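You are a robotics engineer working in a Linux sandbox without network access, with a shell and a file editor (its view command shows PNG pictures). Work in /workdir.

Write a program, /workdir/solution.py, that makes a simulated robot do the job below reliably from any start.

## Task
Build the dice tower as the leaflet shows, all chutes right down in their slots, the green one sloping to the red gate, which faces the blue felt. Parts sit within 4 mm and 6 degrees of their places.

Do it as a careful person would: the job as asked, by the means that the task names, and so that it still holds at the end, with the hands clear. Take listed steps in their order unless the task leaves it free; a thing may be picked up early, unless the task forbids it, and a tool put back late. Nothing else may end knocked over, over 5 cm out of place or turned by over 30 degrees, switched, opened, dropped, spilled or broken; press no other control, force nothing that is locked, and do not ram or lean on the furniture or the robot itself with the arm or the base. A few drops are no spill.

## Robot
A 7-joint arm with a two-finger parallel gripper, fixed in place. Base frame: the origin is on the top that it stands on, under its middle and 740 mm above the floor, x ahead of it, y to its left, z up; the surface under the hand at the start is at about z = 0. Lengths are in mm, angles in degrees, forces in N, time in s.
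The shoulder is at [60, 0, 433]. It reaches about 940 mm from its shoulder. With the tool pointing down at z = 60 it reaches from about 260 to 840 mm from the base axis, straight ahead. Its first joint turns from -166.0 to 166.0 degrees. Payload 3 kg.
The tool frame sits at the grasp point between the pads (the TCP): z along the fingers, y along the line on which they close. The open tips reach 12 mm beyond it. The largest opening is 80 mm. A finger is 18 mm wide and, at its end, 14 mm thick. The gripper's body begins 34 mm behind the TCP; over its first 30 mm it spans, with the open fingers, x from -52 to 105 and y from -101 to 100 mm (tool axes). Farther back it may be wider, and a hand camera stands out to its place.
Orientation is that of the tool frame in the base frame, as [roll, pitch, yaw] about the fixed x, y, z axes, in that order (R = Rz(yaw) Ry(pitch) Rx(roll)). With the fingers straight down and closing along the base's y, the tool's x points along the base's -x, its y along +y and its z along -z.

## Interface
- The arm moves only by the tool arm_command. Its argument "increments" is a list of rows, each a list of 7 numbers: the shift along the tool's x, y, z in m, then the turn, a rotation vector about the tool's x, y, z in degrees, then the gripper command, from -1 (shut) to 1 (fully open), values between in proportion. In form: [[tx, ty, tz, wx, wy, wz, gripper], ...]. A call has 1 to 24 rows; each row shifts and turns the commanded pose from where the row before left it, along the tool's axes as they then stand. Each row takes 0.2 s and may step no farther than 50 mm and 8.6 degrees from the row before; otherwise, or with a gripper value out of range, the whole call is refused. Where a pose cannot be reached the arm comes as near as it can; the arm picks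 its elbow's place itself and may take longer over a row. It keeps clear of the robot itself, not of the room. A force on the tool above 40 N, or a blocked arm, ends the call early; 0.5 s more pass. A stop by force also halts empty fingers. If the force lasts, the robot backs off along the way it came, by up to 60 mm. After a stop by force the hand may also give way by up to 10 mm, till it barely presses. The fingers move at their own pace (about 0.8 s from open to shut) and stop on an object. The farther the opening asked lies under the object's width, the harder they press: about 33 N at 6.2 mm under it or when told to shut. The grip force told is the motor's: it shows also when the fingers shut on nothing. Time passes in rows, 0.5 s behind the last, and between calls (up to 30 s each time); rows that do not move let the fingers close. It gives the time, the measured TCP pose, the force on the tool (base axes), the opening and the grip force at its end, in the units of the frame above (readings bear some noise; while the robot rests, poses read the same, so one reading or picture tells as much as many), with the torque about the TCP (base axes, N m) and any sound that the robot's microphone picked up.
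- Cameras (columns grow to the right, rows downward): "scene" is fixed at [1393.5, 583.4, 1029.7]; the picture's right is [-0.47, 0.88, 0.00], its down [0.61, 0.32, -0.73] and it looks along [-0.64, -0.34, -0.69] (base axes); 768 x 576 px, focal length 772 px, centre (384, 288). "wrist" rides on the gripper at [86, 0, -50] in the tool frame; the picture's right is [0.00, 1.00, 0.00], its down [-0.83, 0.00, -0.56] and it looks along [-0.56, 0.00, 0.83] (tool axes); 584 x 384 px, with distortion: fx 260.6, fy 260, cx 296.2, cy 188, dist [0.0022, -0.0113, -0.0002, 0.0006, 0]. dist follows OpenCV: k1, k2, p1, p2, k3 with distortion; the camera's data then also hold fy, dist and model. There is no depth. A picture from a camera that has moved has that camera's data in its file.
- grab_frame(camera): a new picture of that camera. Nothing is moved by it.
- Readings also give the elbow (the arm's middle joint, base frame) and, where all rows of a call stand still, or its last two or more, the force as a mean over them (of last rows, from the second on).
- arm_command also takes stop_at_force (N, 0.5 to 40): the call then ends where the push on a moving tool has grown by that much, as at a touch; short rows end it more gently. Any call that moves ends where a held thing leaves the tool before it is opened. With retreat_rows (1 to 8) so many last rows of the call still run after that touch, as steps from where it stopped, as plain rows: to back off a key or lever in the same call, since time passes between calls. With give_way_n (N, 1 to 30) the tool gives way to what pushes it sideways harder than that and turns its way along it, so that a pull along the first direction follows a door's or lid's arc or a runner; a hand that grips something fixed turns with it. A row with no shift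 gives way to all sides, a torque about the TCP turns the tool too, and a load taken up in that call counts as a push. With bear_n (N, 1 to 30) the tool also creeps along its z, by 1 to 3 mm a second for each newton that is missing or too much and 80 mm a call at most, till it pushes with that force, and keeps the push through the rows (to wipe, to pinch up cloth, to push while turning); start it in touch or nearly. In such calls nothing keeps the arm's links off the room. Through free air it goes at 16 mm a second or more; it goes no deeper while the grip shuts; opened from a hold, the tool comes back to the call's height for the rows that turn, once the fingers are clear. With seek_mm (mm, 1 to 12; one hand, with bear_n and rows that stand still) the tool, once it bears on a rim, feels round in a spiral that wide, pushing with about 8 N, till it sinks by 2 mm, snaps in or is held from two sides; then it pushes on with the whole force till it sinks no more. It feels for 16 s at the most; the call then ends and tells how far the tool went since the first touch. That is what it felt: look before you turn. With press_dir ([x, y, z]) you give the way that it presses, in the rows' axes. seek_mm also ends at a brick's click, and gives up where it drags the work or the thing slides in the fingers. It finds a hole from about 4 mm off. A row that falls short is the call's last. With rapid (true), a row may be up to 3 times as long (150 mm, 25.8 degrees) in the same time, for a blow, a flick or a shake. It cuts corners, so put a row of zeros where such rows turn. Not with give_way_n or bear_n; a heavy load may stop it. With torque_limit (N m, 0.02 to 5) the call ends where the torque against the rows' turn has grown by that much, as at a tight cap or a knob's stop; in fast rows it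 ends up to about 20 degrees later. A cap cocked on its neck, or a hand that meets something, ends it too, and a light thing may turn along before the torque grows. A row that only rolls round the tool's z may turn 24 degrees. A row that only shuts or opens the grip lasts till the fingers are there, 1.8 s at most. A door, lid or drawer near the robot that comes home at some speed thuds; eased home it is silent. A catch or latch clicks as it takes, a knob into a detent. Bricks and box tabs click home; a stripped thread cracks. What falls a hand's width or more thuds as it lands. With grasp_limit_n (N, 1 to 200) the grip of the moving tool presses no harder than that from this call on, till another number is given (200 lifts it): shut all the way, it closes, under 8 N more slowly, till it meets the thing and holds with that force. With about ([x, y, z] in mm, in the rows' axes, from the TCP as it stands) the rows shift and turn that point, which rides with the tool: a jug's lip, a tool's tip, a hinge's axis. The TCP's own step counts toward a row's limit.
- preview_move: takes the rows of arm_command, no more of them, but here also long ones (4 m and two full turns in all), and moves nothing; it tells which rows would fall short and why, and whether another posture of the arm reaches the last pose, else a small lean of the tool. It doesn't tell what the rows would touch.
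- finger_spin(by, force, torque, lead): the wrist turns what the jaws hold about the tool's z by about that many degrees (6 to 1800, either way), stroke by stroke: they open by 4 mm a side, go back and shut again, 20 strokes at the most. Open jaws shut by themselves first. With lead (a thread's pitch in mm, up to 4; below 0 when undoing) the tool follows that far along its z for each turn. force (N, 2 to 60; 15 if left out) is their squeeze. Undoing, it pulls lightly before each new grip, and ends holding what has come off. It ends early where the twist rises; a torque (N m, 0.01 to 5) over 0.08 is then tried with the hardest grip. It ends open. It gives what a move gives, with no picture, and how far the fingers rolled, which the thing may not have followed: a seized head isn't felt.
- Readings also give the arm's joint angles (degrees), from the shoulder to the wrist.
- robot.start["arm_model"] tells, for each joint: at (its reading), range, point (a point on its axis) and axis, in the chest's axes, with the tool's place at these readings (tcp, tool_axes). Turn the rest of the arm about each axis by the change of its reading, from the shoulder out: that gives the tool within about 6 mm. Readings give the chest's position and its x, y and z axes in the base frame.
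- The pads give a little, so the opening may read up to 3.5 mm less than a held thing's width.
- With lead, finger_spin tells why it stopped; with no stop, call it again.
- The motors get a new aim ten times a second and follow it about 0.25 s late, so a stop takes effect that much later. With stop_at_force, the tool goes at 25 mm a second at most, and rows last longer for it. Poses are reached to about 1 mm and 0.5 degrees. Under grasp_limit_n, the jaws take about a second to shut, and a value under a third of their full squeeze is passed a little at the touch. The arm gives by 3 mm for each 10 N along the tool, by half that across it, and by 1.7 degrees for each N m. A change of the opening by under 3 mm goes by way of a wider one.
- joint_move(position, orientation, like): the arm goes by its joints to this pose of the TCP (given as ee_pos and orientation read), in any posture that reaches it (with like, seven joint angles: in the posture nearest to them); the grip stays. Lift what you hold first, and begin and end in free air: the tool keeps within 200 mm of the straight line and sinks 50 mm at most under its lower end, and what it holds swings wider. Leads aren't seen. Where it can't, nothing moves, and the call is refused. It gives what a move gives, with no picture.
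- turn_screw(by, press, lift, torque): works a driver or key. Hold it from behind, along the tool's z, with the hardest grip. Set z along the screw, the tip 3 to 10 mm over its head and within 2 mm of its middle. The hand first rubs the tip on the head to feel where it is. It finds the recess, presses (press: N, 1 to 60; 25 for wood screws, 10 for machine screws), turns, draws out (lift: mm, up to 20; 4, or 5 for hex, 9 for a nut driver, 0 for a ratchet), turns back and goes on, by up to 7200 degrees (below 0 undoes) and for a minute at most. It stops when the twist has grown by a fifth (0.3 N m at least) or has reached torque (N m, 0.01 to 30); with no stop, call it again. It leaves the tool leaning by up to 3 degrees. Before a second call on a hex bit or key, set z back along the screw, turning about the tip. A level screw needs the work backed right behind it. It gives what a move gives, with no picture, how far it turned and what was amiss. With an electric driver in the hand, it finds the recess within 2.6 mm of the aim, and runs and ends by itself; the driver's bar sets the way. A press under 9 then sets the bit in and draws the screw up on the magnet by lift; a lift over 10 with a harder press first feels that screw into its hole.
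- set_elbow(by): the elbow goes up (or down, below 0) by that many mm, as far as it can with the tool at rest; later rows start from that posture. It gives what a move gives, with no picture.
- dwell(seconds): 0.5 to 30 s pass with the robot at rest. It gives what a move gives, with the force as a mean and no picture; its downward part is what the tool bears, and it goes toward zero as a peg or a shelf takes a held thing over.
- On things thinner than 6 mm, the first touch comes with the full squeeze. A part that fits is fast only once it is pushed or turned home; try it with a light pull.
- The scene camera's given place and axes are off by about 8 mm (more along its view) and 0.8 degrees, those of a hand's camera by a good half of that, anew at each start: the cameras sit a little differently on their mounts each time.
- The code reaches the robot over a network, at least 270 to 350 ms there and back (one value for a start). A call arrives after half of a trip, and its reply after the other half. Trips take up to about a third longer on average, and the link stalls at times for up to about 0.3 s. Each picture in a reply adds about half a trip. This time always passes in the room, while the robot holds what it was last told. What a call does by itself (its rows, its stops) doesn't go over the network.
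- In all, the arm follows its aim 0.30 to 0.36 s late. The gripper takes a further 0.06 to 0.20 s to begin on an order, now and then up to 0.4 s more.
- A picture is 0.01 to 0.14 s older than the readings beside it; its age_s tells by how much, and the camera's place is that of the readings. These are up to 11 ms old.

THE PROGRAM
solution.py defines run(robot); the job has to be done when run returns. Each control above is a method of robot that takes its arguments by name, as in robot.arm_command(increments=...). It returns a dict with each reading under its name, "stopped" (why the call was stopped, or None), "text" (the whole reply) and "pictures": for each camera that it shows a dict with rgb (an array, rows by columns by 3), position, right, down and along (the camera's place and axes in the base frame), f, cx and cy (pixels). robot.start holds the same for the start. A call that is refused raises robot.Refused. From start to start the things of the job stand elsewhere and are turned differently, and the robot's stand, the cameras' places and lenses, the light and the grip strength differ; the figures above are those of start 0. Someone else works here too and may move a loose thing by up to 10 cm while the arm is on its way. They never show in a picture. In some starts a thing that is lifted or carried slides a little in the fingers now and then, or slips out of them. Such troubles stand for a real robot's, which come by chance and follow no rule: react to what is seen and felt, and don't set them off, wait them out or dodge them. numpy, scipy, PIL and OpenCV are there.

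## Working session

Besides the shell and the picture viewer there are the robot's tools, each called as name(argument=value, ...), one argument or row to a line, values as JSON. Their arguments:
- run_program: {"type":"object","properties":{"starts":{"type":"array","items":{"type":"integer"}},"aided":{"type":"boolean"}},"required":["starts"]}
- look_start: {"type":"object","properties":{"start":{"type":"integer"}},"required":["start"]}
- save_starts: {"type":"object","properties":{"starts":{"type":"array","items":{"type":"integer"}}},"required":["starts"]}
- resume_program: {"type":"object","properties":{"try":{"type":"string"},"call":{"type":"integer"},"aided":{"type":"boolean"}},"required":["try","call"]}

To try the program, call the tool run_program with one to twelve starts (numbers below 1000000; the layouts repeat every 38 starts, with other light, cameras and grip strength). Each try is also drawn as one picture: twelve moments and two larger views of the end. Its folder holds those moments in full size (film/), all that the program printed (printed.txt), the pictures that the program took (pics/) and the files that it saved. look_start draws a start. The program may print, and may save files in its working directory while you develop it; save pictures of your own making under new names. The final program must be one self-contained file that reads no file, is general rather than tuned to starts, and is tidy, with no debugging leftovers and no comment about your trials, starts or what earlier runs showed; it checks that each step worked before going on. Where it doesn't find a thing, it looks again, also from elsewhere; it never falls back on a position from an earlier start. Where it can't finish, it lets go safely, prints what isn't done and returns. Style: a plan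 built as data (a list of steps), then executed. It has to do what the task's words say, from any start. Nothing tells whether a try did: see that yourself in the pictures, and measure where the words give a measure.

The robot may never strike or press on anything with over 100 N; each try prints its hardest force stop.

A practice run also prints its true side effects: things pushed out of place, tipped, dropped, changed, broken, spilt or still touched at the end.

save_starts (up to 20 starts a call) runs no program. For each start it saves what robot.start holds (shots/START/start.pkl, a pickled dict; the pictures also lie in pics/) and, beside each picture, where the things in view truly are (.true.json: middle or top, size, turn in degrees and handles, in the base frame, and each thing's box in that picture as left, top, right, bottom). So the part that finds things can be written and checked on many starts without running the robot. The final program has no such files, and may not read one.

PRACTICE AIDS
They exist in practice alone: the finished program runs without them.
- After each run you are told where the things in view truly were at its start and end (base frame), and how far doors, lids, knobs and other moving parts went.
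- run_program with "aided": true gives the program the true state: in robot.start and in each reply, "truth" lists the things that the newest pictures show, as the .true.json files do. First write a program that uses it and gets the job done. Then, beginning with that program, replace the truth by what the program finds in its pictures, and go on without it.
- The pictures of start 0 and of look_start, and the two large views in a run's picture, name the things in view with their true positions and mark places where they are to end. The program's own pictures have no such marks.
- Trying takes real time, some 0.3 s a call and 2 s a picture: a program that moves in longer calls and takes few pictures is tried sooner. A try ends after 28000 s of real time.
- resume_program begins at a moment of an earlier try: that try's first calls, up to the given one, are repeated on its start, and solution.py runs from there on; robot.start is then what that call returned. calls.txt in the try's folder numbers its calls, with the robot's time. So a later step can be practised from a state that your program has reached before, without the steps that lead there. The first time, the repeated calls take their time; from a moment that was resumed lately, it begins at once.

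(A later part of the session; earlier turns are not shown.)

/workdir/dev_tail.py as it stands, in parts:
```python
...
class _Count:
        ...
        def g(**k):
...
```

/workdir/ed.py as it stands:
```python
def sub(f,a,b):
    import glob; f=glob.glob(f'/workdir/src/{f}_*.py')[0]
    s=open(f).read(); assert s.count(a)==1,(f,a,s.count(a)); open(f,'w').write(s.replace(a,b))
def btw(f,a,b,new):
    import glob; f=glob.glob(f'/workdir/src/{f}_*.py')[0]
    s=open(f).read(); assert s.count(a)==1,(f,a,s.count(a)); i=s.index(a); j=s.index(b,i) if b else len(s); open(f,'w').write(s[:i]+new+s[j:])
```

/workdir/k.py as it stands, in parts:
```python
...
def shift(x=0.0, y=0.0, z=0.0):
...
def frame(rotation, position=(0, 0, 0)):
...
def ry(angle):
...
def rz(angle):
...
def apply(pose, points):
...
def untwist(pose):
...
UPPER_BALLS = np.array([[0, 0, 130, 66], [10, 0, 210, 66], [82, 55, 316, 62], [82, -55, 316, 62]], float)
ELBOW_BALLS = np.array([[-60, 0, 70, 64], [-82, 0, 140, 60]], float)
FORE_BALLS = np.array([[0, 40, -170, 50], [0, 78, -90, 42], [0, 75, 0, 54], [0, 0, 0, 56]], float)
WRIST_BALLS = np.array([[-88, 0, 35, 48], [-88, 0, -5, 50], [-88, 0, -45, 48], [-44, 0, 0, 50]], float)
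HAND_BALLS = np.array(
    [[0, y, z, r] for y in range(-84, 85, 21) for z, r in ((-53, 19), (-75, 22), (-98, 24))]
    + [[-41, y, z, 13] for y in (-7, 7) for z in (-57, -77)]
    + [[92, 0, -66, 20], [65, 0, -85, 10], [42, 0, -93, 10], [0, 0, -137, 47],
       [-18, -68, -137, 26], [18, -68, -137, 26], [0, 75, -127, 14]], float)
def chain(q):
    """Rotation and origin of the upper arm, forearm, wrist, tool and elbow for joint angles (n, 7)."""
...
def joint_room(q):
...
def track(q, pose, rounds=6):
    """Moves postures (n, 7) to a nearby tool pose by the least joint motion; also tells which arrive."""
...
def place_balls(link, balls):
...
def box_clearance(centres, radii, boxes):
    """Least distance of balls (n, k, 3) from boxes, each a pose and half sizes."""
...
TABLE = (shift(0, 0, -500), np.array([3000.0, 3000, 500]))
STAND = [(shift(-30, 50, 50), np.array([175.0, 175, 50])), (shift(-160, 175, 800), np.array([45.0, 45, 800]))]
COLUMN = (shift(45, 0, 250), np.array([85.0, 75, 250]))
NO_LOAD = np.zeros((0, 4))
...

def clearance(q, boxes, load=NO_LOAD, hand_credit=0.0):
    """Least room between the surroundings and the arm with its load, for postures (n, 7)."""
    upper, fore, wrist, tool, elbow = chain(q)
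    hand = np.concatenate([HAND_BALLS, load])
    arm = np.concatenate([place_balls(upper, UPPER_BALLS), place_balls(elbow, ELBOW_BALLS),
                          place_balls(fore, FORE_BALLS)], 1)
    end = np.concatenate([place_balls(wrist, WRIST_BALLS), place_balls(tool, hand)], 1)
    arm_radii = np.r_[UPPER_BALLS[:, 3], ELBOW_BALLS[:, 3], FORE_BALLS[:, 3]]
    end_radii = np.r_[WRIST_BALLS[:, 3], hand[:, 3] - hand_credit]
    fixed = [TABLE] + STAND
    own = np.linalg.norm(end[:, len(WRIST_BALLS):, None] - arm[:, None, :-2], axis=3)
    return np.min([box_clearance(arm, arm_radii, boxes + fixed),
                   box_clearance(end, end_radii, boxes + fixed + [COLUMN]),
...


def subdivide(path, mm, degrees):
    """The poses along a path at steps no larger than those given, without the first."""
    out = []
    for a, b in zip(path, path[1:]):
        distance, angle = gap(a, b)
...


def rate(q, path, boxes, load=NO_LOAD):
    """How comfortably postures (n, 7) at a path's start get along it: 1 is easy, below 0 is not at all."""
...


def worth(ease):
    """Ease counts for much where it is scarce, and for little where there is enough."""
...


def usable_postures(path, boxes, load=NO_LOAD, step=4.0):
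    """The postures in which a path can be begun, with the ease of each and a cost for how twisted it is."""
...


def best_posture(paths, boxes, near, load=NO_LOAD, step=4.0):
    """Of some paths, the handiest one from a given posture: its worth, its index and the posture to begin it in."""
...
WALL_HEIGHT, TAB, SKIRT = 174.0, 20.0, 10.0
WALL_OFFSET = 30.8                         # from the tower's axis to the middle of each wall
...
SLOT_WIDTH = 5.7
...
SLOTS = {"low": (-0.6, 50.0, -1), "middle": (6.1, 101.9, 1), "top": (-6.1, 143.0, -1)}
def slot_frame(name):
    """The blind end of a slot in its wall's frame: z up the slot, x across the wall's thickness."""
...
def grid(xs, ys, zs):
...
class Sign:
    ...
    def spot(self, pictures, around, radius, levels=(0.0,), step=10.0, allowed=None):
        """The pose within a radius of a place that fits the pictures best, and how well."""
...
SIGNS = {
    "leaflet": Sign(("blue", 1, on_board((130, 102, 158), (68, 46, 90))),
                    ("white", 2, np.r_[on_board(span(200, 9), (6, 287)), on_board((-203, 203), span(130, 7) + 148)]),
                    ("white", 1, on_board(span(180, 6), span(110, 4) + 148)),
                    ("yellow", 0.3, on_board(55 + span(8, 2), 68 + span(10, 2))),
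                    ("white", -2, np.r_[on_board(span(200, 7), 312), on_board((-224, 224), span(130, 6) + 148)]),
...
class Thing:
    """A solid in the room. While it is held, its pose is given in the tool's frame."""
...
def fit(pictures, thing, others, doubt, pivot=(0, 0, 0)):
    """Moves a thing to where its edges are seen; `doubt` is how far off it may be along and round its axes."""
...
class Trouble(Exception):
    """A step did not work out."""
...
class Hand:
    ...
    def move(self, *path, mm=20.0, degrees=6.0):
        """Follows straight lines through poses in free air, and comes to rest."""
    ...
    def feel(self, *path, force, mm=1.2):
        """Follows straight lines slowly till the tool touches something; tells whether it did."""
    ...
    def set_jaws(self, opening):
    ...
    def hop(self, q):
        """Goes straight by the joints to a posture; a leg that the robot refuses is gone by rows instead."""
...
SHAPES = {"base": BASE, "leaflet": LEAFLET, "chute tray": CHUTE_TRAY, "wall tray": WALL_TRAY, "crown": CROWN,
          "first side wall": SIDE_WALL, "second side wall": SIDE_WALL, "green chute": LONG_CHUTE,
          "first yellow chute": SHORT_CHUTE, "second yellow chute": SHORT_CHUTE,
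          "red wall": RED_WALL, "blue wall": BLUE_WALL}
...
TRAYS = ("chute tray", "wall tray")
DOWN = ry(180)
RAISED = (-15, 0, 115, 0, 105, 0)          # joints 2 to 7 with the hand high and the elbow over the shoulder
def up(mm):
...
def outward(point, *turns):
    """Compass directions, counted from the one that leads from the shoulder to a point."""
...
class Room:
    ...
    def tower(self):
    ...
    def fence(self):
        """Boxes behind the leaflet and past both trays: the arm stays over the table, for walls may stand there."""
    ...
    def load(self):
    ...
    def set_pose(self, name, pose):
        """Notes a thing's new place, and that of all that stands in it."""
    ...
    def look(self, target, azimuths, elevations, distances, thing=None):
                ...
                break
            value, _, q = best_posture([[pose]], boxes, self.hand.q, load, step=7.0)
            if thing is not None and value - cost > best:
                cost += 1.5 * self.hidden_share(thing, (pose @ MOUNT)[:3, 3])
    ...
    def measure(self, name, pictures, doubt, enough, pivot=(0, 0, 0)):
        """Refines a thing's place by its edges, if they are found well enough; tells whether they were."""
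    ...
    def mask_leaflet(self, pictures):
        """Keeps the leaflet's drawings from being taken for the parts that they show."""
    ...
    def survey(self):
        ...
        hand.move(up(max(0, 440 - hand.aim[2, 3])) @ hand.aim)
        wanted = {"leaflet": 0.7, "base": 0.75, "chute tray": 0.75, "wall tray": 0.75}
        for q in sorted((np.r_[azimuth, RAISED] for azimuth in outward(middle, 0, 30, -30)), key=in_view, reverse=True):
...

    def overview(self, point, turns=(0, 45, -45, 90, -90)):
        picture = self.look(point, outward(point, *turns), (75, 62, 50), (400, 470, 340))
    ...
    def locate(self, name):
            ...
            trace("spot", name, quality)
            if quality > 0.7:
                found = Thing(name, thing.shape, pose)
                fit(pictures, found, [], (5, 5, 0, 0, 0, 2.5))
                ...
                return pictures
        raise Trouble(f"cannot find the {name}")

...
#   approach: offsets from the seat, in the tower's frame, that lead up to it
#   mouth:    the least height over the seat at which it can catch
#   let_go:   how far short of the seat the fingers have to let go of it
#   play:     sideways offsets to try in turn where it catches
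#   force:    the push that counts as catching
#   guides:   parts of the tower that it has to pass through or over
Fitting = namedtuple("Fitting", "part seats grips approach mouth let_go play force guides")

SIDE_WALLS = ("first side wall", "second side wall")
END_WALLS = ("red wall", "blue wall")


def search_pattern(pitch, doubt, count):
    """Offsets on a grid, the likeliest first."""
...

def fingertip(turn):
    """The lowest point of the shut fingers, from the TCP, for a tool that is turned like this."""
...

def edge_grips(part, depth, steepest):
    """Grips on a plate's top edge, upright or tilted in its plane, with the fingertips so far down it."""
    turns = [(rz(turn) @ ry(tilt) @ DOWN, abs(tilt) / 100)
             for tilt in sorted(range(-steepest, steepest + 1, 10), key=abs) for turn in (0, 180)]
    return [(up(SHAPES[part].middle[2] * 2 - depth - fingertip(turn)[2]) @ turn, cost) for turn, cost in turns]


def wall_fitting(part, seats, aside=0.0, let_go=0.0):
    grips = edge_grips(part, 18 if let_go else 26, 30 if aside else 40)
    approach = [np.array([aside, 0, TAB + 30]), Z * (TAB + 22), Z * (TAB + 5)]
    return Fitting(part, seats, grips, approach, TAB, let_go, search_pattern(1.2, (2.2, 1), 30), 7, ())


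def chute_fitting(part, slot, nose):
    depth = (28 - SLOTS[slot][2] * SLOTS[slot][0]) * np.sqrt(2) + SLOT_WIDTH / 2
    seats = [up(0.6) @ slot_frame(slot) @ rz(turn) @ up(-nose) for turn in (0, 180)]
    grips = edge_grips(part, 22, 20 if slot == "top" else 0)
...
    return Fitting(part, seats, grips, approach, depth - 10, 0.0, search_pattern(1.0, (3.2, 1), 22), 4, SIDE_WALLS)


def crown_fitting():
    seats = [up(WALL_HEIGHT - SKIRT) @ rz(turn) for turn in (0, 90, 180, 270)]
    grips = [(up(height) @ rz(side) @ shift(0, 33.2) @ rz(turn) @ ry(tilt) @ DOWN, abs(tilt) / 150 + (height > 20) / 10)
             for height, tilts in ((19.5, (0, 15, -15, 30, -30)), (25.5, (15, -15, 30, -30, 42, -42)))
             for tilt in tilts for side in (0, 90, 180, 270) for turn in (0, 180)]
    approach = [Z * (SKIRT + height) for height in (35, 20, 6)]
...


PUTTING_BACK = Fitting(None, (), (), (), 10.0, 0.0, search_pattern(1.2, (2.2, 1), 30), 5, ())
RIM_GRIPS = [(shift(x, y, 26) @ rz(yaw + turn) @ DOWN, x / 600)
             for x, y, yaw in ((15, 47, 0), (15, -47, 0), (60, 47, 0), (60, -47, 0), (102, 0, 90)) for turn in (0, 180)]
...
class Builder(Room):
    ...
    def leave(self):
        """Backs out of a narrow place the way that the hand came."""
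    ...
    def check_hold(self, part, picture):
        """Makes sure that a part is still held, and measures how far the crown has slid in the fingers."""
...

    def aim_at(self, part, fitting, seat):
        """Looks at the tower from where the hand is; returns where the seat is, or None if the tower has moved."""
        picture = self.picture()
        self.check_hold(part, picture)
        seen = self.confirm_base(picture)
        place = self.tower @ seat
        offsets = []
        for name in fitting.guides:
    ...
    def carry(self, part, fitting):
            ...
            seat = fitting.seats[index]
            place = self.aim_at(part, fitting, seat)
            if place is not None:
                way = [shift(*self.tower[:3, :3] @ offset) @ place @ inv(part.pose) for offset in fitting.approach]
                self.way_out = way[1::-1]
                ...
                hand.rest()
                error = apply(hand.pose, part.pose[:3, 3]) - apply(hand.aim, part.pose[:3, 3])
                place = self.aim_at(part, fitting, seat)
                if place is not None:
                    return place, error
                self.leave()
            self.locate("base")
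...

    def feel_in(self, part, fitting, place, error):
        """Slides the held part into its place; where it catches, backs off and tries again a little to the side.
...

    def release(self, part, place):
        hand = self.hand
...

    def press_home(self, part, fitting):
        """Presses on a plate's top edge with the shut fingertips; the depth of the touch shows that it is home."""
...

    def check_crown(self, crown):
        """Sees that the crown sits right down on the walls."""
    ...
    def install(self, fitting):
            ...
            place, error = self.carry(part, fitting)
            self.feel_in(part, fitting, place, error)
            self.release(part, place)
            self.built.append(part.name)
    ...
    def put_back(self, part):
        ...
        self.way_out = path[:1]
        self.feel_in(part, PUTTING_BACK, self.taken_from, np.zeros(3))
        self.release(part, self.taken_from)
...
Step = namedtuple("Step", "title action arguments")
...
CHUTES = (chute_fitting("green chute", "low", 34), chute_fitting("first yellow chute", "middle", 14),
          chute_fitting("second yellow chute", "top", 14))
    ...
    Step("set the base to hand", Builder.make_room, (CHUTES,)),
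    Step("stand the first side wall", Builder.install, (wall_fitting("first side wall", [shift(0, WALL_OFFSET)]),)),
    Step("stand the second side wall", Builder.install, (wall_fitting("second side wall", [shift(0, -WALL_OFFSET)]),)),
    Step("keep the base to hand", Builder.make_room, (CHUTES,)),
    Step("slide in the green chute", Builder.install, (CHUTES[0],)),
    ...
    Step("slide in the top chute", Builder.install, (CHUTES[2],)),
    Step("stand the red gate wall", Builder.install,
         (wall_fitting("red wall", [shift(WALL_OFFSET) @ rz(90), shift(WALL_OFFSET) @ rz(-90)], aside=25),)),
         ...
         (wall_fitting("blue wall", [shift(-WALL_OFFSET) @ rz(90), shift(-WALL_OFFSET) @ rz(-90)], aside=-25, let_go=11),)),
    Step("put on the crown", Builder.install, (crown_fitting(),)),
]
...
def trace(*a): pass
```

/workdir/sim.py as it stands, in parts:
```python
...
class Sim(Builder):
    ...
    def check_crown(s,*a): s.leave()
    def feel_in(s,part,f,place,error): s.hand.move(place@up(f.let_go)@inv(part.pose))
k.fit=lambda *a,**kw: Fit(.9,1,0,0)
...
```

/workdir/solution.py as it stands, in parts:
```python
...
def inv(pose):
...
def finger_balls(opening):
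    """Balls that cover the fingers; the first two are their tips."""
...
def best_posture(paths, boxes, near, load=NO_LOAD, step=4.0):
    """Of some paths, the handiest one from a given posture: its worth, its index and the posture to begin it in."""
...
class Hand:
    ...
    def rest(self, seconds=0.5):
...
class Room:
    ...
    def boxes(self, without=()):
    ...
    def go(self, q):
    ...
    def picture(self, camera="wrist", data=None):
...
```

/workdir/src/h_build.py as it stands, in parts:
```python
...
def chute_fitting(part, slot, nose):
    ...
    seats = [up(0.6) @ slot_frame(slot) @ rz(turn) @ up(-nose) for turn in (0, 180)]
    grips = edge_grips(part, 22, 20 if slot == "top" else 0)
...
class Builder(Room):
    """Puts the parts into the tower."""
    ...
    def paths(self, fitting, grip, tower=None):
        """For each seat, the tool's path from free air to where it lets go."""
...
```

View /workdir/v/a.jpg

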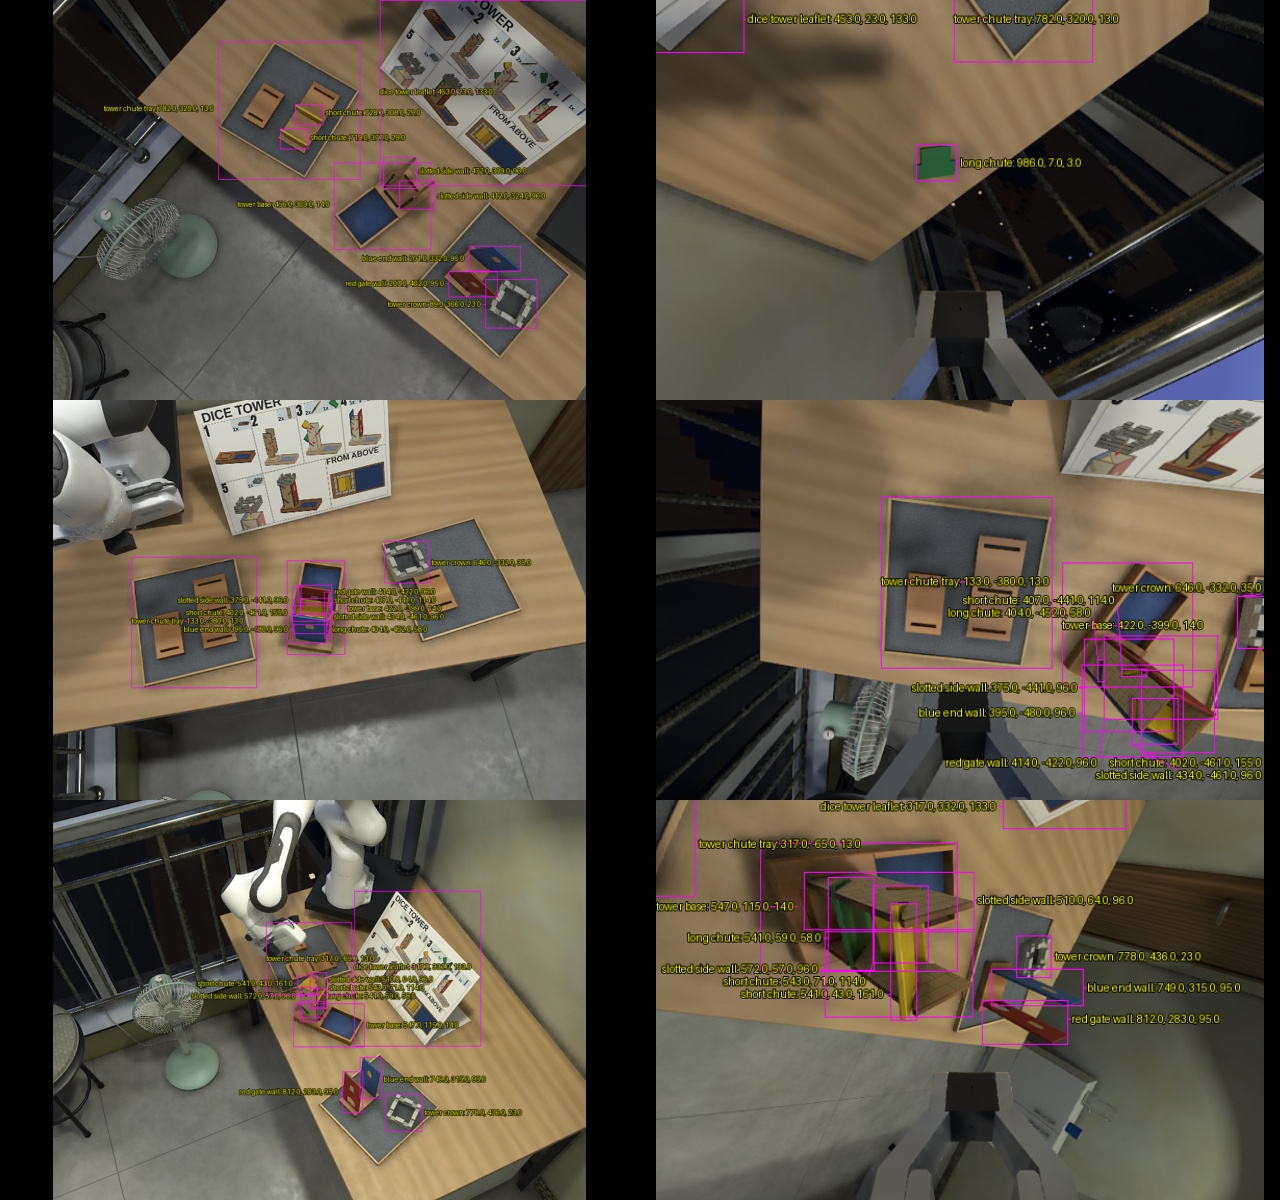

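```bash
cd /workdir && grep -A75 "==== step 8" runs/020_start55/trace.txt | grep -E "TRUTH|feel|press|wall |grip|in hand" | grep -v " fit " | head -22 | cut -c1-170; grep -A200 "==== step 10" runs/020_start62/trace.txt | grep -E "TRUTH|hop|closed|feel|in hand|grip" | head -14 | cut -c1-170; tail -3 runs/020_start62/trace.txt | cut -c1-200;  ls runs/020_start54 | grep -v pkl; cat runs/020_start54/printed.txt
cp src/h_build.py /tmp/h_keep.py; sed -i 's/grips = edge_grips(part, 22, 20 if slot/grips = edge_grips(part, 38, 20 if slot/' src/h_build.py; python3 dev.py 6 020_start51 6; cp /tmp/h_keep.py src/h_build.py
cat >> solution.py <<'E'
def _stop(self, part, fitting, place=None, error=None):
    raise SystemExit
def _carry(self, part, fitting):
    hand=self.hand
    _, index, q = best_posture(self.paths(fitting, inv(part.pose)), self.boxes(self.built), hand.q, finger_balls(14))
    self.go(q); self.picture(); hand.rest(5); self.picture(); raise RuntimeError('end')
Builder.carry=_carry
E
python3 show.py 020_start63 p1 p2 p3 p4
```

```text
[190] grip second yellow chute [ 0.  0. 31.  0. -0.  0.] 0.51 [ -6.72  26.87   4.74 155.17  47.59  -2.9  -93.  ]
[201] in hand [-0.85  0.46 -0.5   0.07  0.02  0.01]
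[204]   TRUTH held short chute err(tool) [-0.44  0.85  0.55] tilt 0 est 0.05 yaw 43.00 est 43.02
[207]   TRUTH held short chute err(tool) [1.03 1.04 1.25] tilt 45 est 45.04 yaw -7.00 est -6.99
[207] wall first side wall [-0.47 31.06 -0.06] [  0.16  29.59 147.97]
[207] wall second side wall [  0.23 -30.49  -0.37] [ -0.31 -32.63 148.8 ]
[211]   TRUTH held short chute err(tool) [0.66 0.73 0.78] tilt 45 est 45.04 yaw -7.00 est -6.99
[211] wall first side wall [-0.43 31.41 -0.09] [  0.49  29.41 148.01]
[211] wall second side wall [  0.1  -30.37  -0.56] [ -0.26 -32.56 148.81]
[213] feel True [0. 0.] 26.00 [ 1.98 -1.43 26.    0.1  -0.04 -0.06]
[214] feel True [-1.  0.] 25.99 [ 0.39 -0.58 25.99  0.1  -0.04 -0.06]
[215] feel True [1. 0.] 25.77 [ 2.15 -1.35 25.77  0.1  -0.04 -0.06]
[216] feel True [-2.  0.] 25.92 [-1.28 -1.07 25.92  0.1  -0.04 -0.06]
[217] feel True [2. 0.] 25.82 [ 4.01 -0.69 25.82  0.1  -0.04 -0.06]
[218] feel True [-3.  0.] 25.89 [-1.76 -1.47 25.89  0.1  -0.04 -0.06]
[219] feel True [3. 0.] 14.44 [ 2.73 -0.62 14.44  0.1  -0.04 -0.06]
[223] press True 10.66
[228] press True 10.65
[233] press True 10.23
[238] press True 9.87
[242]   hop [  8.3  45.7  14.9  85.6   4.1  47.5 -82.6] [729.2 278.  214.9] 0.00 502.80
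[244] grip blue wall [  0.   0. 168.   0.  -0.   0.] 0.56 [ 24.07  48.39   2.82  76.69  -2.62  54.94 -17.  ]
[245]   hop [ 11.5  29.6  12.4 100.7   3.5  49.6 -54.9] [666.2 272.6 283.2] 0.00 507.10
[246]   hop [ 24.8  48.5   1.9  76.6  -1.9  55.1 -17.2] [724.9 326.4 220.6] 0.00 509.10
[252] closed 4.20
[253] in hand [-0.05 -0.32  0.37 -0.06 -0.11  0.25]
[256]   TRUTH held blue end wall err(tool) [-0.28 -0.8  -0.41] tilt 0 est 0.02 yaw 44.00 est 43.80
[257]   hop [  4.5   6.6  -7.4 109.5   5.8  42.6 -19.5] [716.2 -24.3 482.7] 4.10 529.60
[258]   hop [  3.3  19.8  -1.5 125.6   0.7  34.6 -28.8] [618.4  16.8 226.1] 4.10 531.30
[260]   TRUTH held blue end wall err(tool) [ 2.88 -0.59  2.17] tilt 3 est 0.13 yaw 30.00 est 30.13
[264]   TRUTH held blue end wall err(tool) [ 3.03 -1.05  2.5 ] tilt 3 est 0.12 yaw 30.00 est 30.12
[265] feel True [0. 0.] 21.83 [ 0.83 -0.58 21.83 -0.1  -0.01 -0.08]
[266] feel True [-1.2  0. ] 21.73 [-0.62 -0.89 21.73 -0.1   0.19  0.02]
[267] feel True [1.2 0. ] 21.43 [ 1.71 -0.56 21.43  0.    0.19 -0.08]
[332] feel True [-1.2  2.4] 21.43 [-1.23  1.52 21.43 -0.1  -0.11  0.16]
[333] STOP arm_command stopped in row 14: the force on the tool changed by as much  [-0.50 0.20 0.40] [-0.01 -0.02 0.00]
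[333] feel True [ 1.2 -2.4] 24.23 [ 1.13 -3.48 24.23 -0.    0.09  0.16]
calls.txt
film
film.png
pics
printed.txt
solution.py
stops.txt
trace.txt
The dice tower is built.
resume /workdir/runs/020_start51 call 112
```

View /workdir/v/a.jpg

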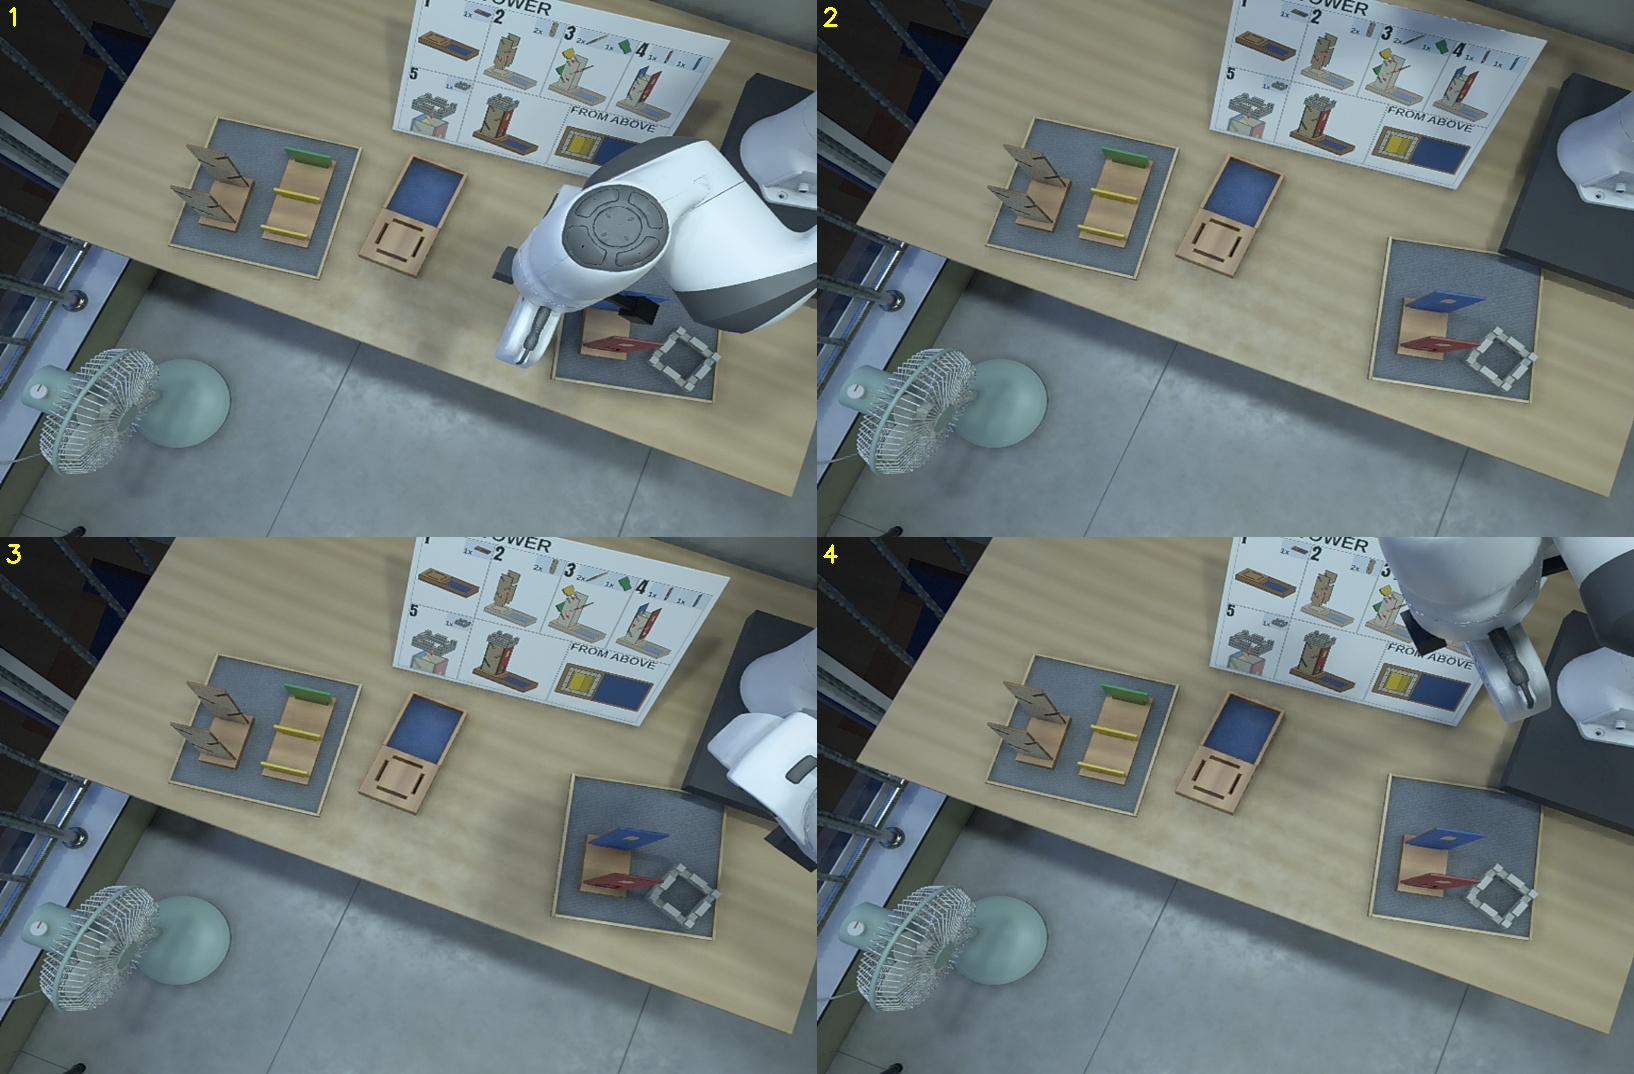

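resume_program(
  try="020_start51",
  call=112,
  aided=true,
)

```text
start 51: the program crashed; ended at 280 s after 24 calls; force stops 0; side effects: tower ramp is still touched; picture: runs/021_start51/film.png
truly, at the start (base frame, mm): tower base middle [439.0, 334.0, 14.0], turned 63.0 degrees; long chute middle [737.0, 238.0, 42.0], turned -173.0 degrees; short chute middle [728.0, 308.0, 29.0], turned -173.0 degrees; short chute middle [719.0, 377.0, 29.0], turned -173.0 degrees; slotted side wall middle [828.0, 391.0, 95.0], turned -173.0 degrees; slotted side wall middle [837.0, 322.0, 95.0], turned 7.0 degrees; blue end wall middle [201.0, 332.0, 95.0], turned 175.0 degrees; red gate wall middle [207.0, 402.0, 95.0], turned 175.0 degrees; tower crown middle [89.0, 366.0, 23.0], turned -173.0 degrees; tower wall tray middle [147.0, 341.0, 13.0], turned 175.0 degrees
truly, at the end (base frame, mm): tower base middle [456.0, 369.0, 14.0], turned 76.0 degrees; long chute middle [420.0, 229.0, 148.0], turned 166.0 degrees; short chute middle [728.0, 308.0, 29.0], turned -173.0 degrees; short chute middle [719.0, 378.0, 29.0], turned -173.0 degrees; slotted side wall middle [413.0, 324.0, 96.0], turned 76.0 degrees; slotted side wall middle [472.0, 309.0, 96.0], turned 76.0 degrees; blue end wall middle [201.0, 332.0, 95.0], turned 175.0 degrees; red gate wall middle [207.0, 402.0, 95.0], turned 175.0 degrees; tower crown middle [89.0, 366.0, 23.0], turned -173.0 degrees; dice tower leaflet middle [453.0, 23.0, 133.0], turned 173.0 degrees; tower wall tray middle [147.0, 341.0, 13.0], turned 175.0 degrees; tower chute tray middle [782.0, 320.0, 13.0], turned -173.0 degrees
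Traceback (most recent call last):
  File "solution.py", line 1800, in run
    _run0(_Count(robot))
    ~~~~~^^^^^^^^^^^^^^^
  File "solution.py", line 1711, in run
    if not carry_out(builder, step):
           ~~~~~~~~~^^^^^^^^^^^^^^^
  File "solution.py", line 1701, in carry_out
    step.action(builder, *step.arguments)
    ~~~~~~~~~~~^^^^^^^^^^^^^^^^^^^^^^^^^^
  File "solution.py", line 1787, in action
    try: return step.action(B, *a)
                ~~~~~~~~~~~^^^^^^^
  File "solution.py", line 1622, in install
    place, error = self.carry(part, fitting)
                   ~~~~~~~~~~^^^^^^^^^^^^^^^
  File "solution.py", line 1809, in _carry
    self.go(q); self.picture(); hand.rest(5); self.picture(); raise RuntimeError('end')
                                                              ^^^^^^^^^^^^^^^^^^^^^^^^^
RuntimeError: end
```

```bash
cd /workdir && grep -E "hop|TRUTH|closed|STOP|SOUND|grip" runs/021_start51/trace.txt | cut -c1-170; tail -12 runs/021_start51/calls.txt | tr '\n' ';'
```

```text
[114]   hop [  4.6  51.8  14.7  94.3  -2.3  25.8 -47.4] [727.8 230.5 116.2] 0.00 234.10
[116] grip green chute [  0.   0.  42.   0.  -0. 180.] 0.33 [ 38.93  61.53 -25.17  79.33  31.37  46.1   -5.  ]
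[117]   hop [ 21.   27.9  -1.5 117.5  -6.2  35.1 -31.4] [621.4 192.5 197. ] 0.00 239.20
[118]   hop [ 37.5  61.1 -23.3  79.2  29.   45.8  -3.7] [735.8 238.2  95.3] 0.00 241.50
[126] closed 4.40
[130]   TRUTH held long chute err(tool) [-0.66  0.36  0.01] tilt 0 est 0.15 yaw -172.00 est -172.20
[131]   hop [ 31.6   7.4  -8.  149.   77.1  35.4 -42.4] [436.7 212.2 210.7] 4.40 269.70
[132]   hop [ 18.5  16.9   6.4 149.  115.5  35.8 -73.2] [418.2 223.7 153.5] 4.40 271.80
[134]   TRUTH held long chute err(tool) [-0.37  0.34  0.31] tilt 45 est 44.97 yaw 166.00 est 166.06
[136]   TRUTH held long chute err(tool) [-0.36  0.34  0.32] tilt 45 est 44.97 yaw 166.00 est 166.05
125 253.8 s arm_command;126 256.0 s arm_command;127 256.4 s grab_frame;128 259.0 s arm_command;129 260.8 s arm_command;130 261.1 s grab_frame;131 269.7 s joint_move;132 271.8 s joint_move;133 273.2 s dwell;134 273.5 s grab_frame;135 279.6 s dwell;136 279.9 s grab_frame;
```

```bash
cd /workdir && cat > e5.py <<'E'
from ed import sub,btw
btw('c','def clearance(q','def subdivide','''def hand_clearance(tool, boxes, load):
    """Least room between the surroundings and the hand with its load, for tool rotations and positions."""
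    balls = np.r_[HAND_BALLS, load]
    return box_clearance(place_balls(tool, balls), balls[:, 3], boxes + [TABLE, COLUMN] + STAND)


def arm_clearance(links, boxes, load):
    """Least room between the arm's links and the surroundings, the hand and its load."""
    upper, fore, wrist, tool, elbow = links
    hand = np.r_[HAND_BALLS, load]
    arm = np.concatenate([place_balls(upper, UPPER_BALLS), place_balls(elbow, ELBOW_BALLS),
                          place_balls(fore, FORE_BALLS)], 1)
    radii = np.r_[UPPER_BALLS[:, 3], ELBOW_BALLS[:, 3], FORE_BALLS[:, 3]]
    own = np.linalg.norm(place_balls(tool, hand)[:, :, None] - arm[:, None, :-2], axis=3)
    return np.min([box_clearance(arm, radii, boxes + [TABLE] + STAND),
                   box_clearance(place_balls(wrist, WRIST_BALLS), WRIST_BALLS[:, 3], boxes + [TABLE, COLUMN] + STAND),
                   (own - hand[:, 3, None] - radii[:-2]).min((1, 2)) + 15, elbow[1][:, 2] - 330], 0)


def clearance(q, boxes, load):
    links = chain(q)
    return np.minimum(arm_clearance(links, boxes, load), hand_clearance(links[3], boxes, load))


def room_at(poses, boxes, load):
    poses = np.array(poses)
    return hand_clearance((poses[:, :3, :3], poses[:, :3, 3]), boxes, load).min()


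''')
btw('c','def rate(','def worth','''def rate(q, path, boxes, load):
    """How comfortably postures (n, 7) at a path's start get along it: 1 is easy, below 0 is not at all."""
    poses = [path[0]] + subdivide(path, 35, 10)
    ease = np.full(len(q), min(1.0, room_at(poses, boxes, load) / 6))
    for pose in poses:
        live = ease > 0
        if not live.any():
            break
        q = q.copy()
        moved, arrived = track(q[live], pose)
        arrived &= np.abs(moved - q[live]).max(1) < 30
        q[live] = moved
        here = np.minimum((joint_room(moved) - 1) / 18, (arm_clearance(chain(moved), boxes, load) - 10) / 20)
        ease[live] = np.minimum(ease[live], np.where(arrived, here, -1))
    return ease


''')
sub('c','def usable_postures(path, boxes, load=NO_LOAD,','def usable_postures(path, boxes, load,')
sub('c','near, load=NO_LOAD,','near, load,')
sub('g','''            value, _, q = best_posture([[pose]], boxes, self.hand.q, load, step=7.0)
''','''            cost += max(0, 1 - room_at([pose], boxes, load) / 22)
            value, _, q = best_posture([[pose]], boxes, self.hand.q, load, step=7.0)
''')
# survey / locate thresholds
btw('g','''        wanted = {"leaflet": 0.7''','''    def overview''','''        wanted = ["leaflet", "base", *TRAYS]
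        raised = sorted((np.r_[azimuth, RAISED] for azimuth in outward(middle, 0, 30, -30)), key=in_view, reverse=True)
        for q, enough in zip(raised, (0.75, 0.7, 0.58)):
            hand.hop(q)
            hand.rest()
            pictures.append(self.picture("scene"))
            for name in list(wanted):
                pose, quality = SIGNS[name].spot(pictures, middle, 700)
                trace("spot", name, quality)
                if quality > enough:
                    self.set_pose(name, pose)
                    wanted.remove(name)
                self.mask_leaflet(pictures)
            if not wanted:
                self.limits = self.fence()
                return
        raise Trouble("cannot find the " + " and the ".join(wanted))

''')
btw('g','''            if quality > 0.7:
                found = Thing(name''','''        raise Trouble(f"cannot find the {name}")''','''            if quality > 0.55:
                found = Thing(name, thing.shape, pose)
                if fit(pictures, found, [], (5, 5, 0, 0, 0, 2.5)).quality > 0.45 or quality > 0.72:
                    self.set_pose(name, found.pose)
                    return pictures
''')
# fittings
btw('h','#   mouth: ','SIDE_WALLS = ','''#   mouth:    the least height over the seat at which it can catch
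#   ledge:    an offset, in the tower's frame, at which it stands beside its slot at that height; or None
#   let_go:   how far short of the seat the fingers have to let go of it
#   play:     sideways offsets to try in turn where it catches: well outside the mouth, and at it
#   force:    the push that counts as catching
#   guides:   parts of the tower that it has to pass through or over
Fitting = namedtuple("Fitting", "part seats grips approach mouth ledge let_go play force guides")

''')
btw('h','def search_pattern','def fingertip','''def search_pattern(pitch, doubt, reach):
    """Offsets on a grid within an ellipse, the likeliest first."""
    offsets = grid(np.arange(-12, 13) * pitch, np.arange(-12, 13) * pitch, 0)
    offsets = offsets[np.linalg.norm(offsets[:, :2] / reach, axis=1) <= 1]
    return offsets[np.argsort(np.log1p((offsets[:, :2] / doubt) ** 2).sum(1), kind="stable")[1:]]


''')
btw('h','def edge_grips','def crown_fitting','''def edge_grips(part, depth, steepest):
    """Grips on a plate's top edge, upright or tilted in its plane, with the fingertips so far down as the palm allows."""
    shape, grips = SHAPES[part], []
    for tilt, turn in itertools.product(sorted(range(-steepest, steepest + 1, 10), key=abs), (0, 180)):
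        pose = rz(turn) @ ry(tilt) @ DOWN
        sunk = min(depth + fingertip(pose)[2], (28 - shape.half[0] * abs(pose[2, 0])) / abs(pose[2, 2]))
        grips.append((up(shape.middle[2] * 2 - sunk) @ pose, abs(tilt) / 100))
    return grips


def wall_fitting(part, side, let_go=0.0):
    """A wall on the side of the tower that faces so many degrees from the felt; end walls come in from the side."""
    out, is_end = rz(side)[:3, 0], part in END_WALLS
    seats = [shift(*out * WALL_OFFSET) @ rz(turn) for turn in ((90, -90) if is_end else (0,))]
    grips = edge_grips(part, 7 + let_go if let_go else 36, 30 if is_end else 40)
    approach = [out * 25 * is_end + Z * (TAB + 30), Z * (TAB + 22), Z * (TAB + 5)]
    play = search_pattern(1.2, (2.4, 0.9), (14.5, 2.7))
    return Fitting(part, seats, grips, approach, TAB + 0.3, out * 8, let_go, (play, play), 7, ())


def chute_fitting(part, slot, nose):
    depth = (28 - SLOTS[slot][2] * SLOTS[slot][0]) * np.sqrt(2) + SLOT_WIDTH / 2
    seats = [up(1.3) @ slot_frame(slot) @ rz(turn) @ up(-nose) for turn in (0, 180)]
    grips = edge_grips(part, 25, 20 if slot == "top" else 0)
    approach = [seats[0][:3, 2] * (nose + depth + out) for out in (50, 22, 6)]
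    play = search_pattern(1.0, (4, 0.7), (9, 1.3)), search_pattern(1.0, (0.5, 2), (1.3, 3.2))
    return Fitting(part, seats, grips, approach, depth - 10, None, 0.0, play, 4, SIDE_WALLS)


''')
sub('h','''    return Fitting("crown", seats, grips, approach, SKIRT - 1, 0.0, search_pattern(2.0, (1, 1), 20), 5, SIDE_WALLS + END_WALLS)''',
'''    play = search_pattern(2.0, (9, 9), (5, 5))
    return Fitting("crown", seats, grips, approach, SKIRT - 1, None, 0.0, (play, play), 5, SIDE_WALLS + END_WALLS)''')
btw('h','PUTTING_BACK = ','RIM_GRIPS','')
btw('h','''    def aim_at(self''','''        self.check_hold(part, picture)
        seen''','''    def aim_at(self, part, fitting, seat, picture):
        """Where a picture from the hand shows the seat to be, or None if the tower has moved."""
''')
sub('h','''            place = self.aim_at(part, fitting, seat)
            if place is not None:
                way =''','''            place = self.aim_at(part, fitting, seat, self.picture())
            if place is not None:
                way =''')
sub('h','''                error = apply(hand.pose, part.pose[:3, 3]) - apply(hand.aim, part.pose[:3, 3])
                place = self.aim_at(part, fitting, seat)
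                if place is not None:
                    return place, error
''','''                picture = self.picture()
                place = self.aim_at(part, fitting, seat, picture)
                if place is not None:
                    return place, apply(picture.tool, part.pose[:3, 3]) - apply(hand.aim, part.pose[:3, 3])
''')
btw('h','''    def feel_in(self''','''    def release''','''    def feel_in(self, part, fitting, place, error, ledge):
        """Slides the held part into its place; where it catches, backs off and tries again a little to the side.

        It may hang lower in the fingers than it was taken: a stop well inside the mouth counts as the seat,
        and a touch on the ledge, if there is one, tells a catch from a seat that is met very early.
        """
        hand = self.hand

        def tool(offset, height):
            return shift(*-error) @ place @ shift(*offset) @ up(height) @ inv(part.pose)

        def height_now():
            return (inv(place) @ hand.pose @ part.pose)[2, 3]

        centre = offset = np.zeros(3)
        lowest, tries, way = np.inf, iter(()), [tool(offset, height_now() - 1.5)]
        while True:
            hand.feel(*way, tool(offset, fitting.let_go or -6), force=fitting.force)
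            height = height_now()
            trace("feel", bool(hand.stopped), offset[:2], height, untwist(inv(place) @ hand.pose @ part.pose))
            if height < -4:
                raise Trouble(f"there is nothing under the {part.name}")
            if height < fitting.mouth - 3:
                return
            if ledge is not None:
                beside, ledge = ledge @ place[:3, :3], None
                hand.move(tool(offset, height + 25), tool(beside, height + 25), mm=6)
                hand.feel(tool(beside, fitting.mouth - 5), force=fitting.force, mm=2)
                sag = height_now() - fitting.mouth
                trace("ledge", sag)
                part.pose = part.pose @ up(-sag)
                if height - sag < fitting.mouth - 3:
                    way = [tool(beside, fitting.mouth + 4), tool(offset, fitting.mouth + 4)]
                    continue
                height -= sag
                way = [tool(beside, height + 4)]
            else:
                way = [tool(offset, height + 4)]
            if height < lowest - 4:
                lowest, centre, tries = height, offset, iter(fitting.play[int(height < fitting.mouth + 12)])
            step = next(tries, None)
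            if step is None:
                raise Trouble(f"the {part.name} does not go in")
            offset = centre + step
            way.append(tool(offset, height + 4))

''')
btw('h','''    def press_home(self''','''    def check_crown''','''    def press(self, part, fitting, turn, along):
        """Presses on a plate's top edge, so far from its middle, with the shut fingertips; tells how high it stands."""
        hand = self.hand
        grip = part.pose @ frame(turn, part.shape.middle * 2 + along * X - fingertip(turn)) @ frame(turn.T)
        over = [grip @ up(height) @ frame(turn) for height in (22, 6, -6, 50)]
        rise = (inv(part.pose) @ over[0])[2, 3] - (inv(part.pose) @ hand.aim)[2, 3]
        hand.move(shift(*rise * part.pose[:3, 2]) @ hand.aim, over[0], mm=6)
        self.way_out = over[3:]
        hand.set_jaws(0)
        if not hand.feel(over[1], force=fitting.force, mm=2.5):
            hand.feel(over[2], force=fitting.force)
        trace("press", along, (inv(grip) @ hand.pose)[2, 3])
        return (inv(grip) @ hand.pose)[2, 3]

    def press_home(self, part, fitting):
        """Presses a plate down till the depth of the touch shows that it is home; if it is cocked, on either end."""
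        turn = (inv(part.pose) @ self.hand.aim)[:3, :3]
        height = self.press(part, fitting, turn, 0)
        if height > 3:
            for along in (14, -14, 14, 0):
                height = self.press(part, fitting, turn, along)
        if height < -4:
            self.built.remove(part.name)
            part.pose = None
            raise Trouble(f"the {part.name} is gone from its place")
        if height > 3:
            raise Trouble(f"the {part.name} is not home")
        self.leave()
        self.measure(part.name, [self.picture()], (0.5, 0.5, 1, 1, 0.5, 0.5), 0.4)

''')
sub('h','''            self.feel_in(part, fitting, place, error)
''','''            self.feel_in(part, fitting, place, error, None if fitting.ledge is None else self.tower[:3, :3] @ fitting.ledge)
''')
sub('h','''self.feel_in(part, PUTTING_BACK, self.taken_from, np.zeros(3))''','''self.feel_in(part, wall_fitting("red wall", 0)._replace(mouth=10), self.taken_from, np.zeros(3), None)''')
btw('h','''    Step("stand the first side wall"''','''    Step("keep the base''','''    Step("stand the first side wall", Builder.install, (wall_fitting("first side wall", 90),)),
    Step("stand the second side wall", Builder.install, (wall_fitting("second side wall", -90),)),
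''')
btw('h','''    Step("stand the red gate wall"''','''    Step("put on the crown''','''    Step("stand the red gate wall", Builder.install, (wall_fitting("red wall", 0),)),
    Step("stand the blue wall", Builder.install, (wall_fitting("blue wall", 180, let_go=13),)),
''')
E
python3 e5.py && sed -i 's/def feel_in(s,part,f,place,error)/def feel_in(s,part,f,place,error,ledge)/' sim.py && python3 dev.py && python3 - <<'E'
from k import *
np.set_printoptions(precision=1,suppress=True,linewidth=200)
f=wall_fitting('red wall',0); print(len(f.play[0]),f.play[0][:,:2].tolist()[:40]); print([untwist(g@DOWN)[2].round(1) for g,c in f.grips[::2]])
f=CHUTES[2]; print([len(p) for p in f.play], f.play[0][:,:2].tolist(), f.play[1][:,:2].tolist()); print([untwist(g@DOWN)[2].round(1) for g,c in f.grips[::2]])
print(len(crown_fitting().play[0]))
E
(python3 sim.py $(seq 0 2 37) > sim_a.txt 2>&1 & python3 sim.py $(seq 1 2 37) > sim_b.txt 2>&1; wait); cat sim_a.txt sim_b.txt | sort -n | sed -E 's/\|[^!]* ([0-9]+s)/\1/' | cut -c1-150 | paste - - | cut -c1-220; grep -c '!!' sim_a.txt sim_b.txt
```

```text
88 [[-1.2, 0.0], [1.2, 0.0], [-2.4, 0.0], [2.4, 0.0], [0.0, -1.2], [0.0, 1.2], [-3.5999999999999996, 0.0], [3.5999999999999996, 0.0], [-1.2, -1.2], [-1.2, 1.2], [1.2, -1.2], [1.2, 1.2], [-4.8, 0.0], [4.8, 0.0], [-2.4, -1.2], [-2.4, 1.2], [2.4, -1.2], [2.4, 1.2], [-6.0, 0.0], [6.0, 0.0], [0.0, -2.4], [0.0, 2.4], [-3.5999999999999996, -1.2], [-3.5999999999999996, 1.2], [3.5999999999999996, -1.2], [3.5999999999999996, 1.2], [-7.199999999999999, 0.0], [7.199999999999999, 0.0], [-1.2, -2.4], [-1.2, 2.4], [1.2, -2.4], [1.2, 2.4], [-8.4, 0.0], [8.4, 0.0], [-4.8, -1.2], [-4.8, 1.2], [4.8, -1.2], [4.8, 1.2], [-2.4, -2.4], [-2.4, 2.4]]
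[np.float64(150.0), np.float64(151.4), np.float64(151.4), np.float64(156.1), np.float64(156.1), np.float64(160.5), np.float64(160.5)]
[40, 16] [[-1.0, 0.0], [1.0, 0.0], [-2.0, 0.0], [2.0, 0.0], [-3.0, 0.0], [3.0, 0.0], [-4.0, 0.0], [4.0, 0.0], [-5.0, 0.0], [5.0, 0.0], [0.0, -1.0], [0.0, 1.0], [-1.0, -1.0], [-1.0, 1.0], [1.0, -1.0], [1.0, 1.0], [-6.0, 0.0], [6.0, 0.0], [-2.0, -1.0], [-2.0, 1.0], [2.0, -1.0], [2.0, 1.0], [-7.0, 0.0], [7.0, 0.0], [-3.0, -1.0], [-3.0, 1.0], [3.0, -1.0], [3.0, 1.0], [-8.0, 0.0], [8.0, 0.0], [-9.0, 0.0], [9.0, 0.0], [-4.0, -1.0], [-4.0, 1.0], [4.0, -1.0], [4.0, 1.0], [-5.0, -1.0], [-5.0, 1.0], [5.0, -1.0], [5.0, 1.0]] [[0.0, -1.0], [0.0, 1.0], [0.0, -2.0], [0.0, 2.0], [0.0, -3.0], [0.0, 3.0], [-1.0, 0.0], [1.0, 0.0], [-1.0, -1.0], [-1.0, 1.0], [1.0, -1.0], [1.0, 1.0], [-1.0, -2.0], [-1.0, 2.0], [1.0, -2.0], [1.0, 2.0]]
[np.float64(28.0), np.float64(29.4), np.float64(29.4), np.float64(30.4), np.float64(30.4)]
20
Still running in the background as job /tmp/bash_jobs.1000/bdf1d00fc5a4 (pid 4740).
```

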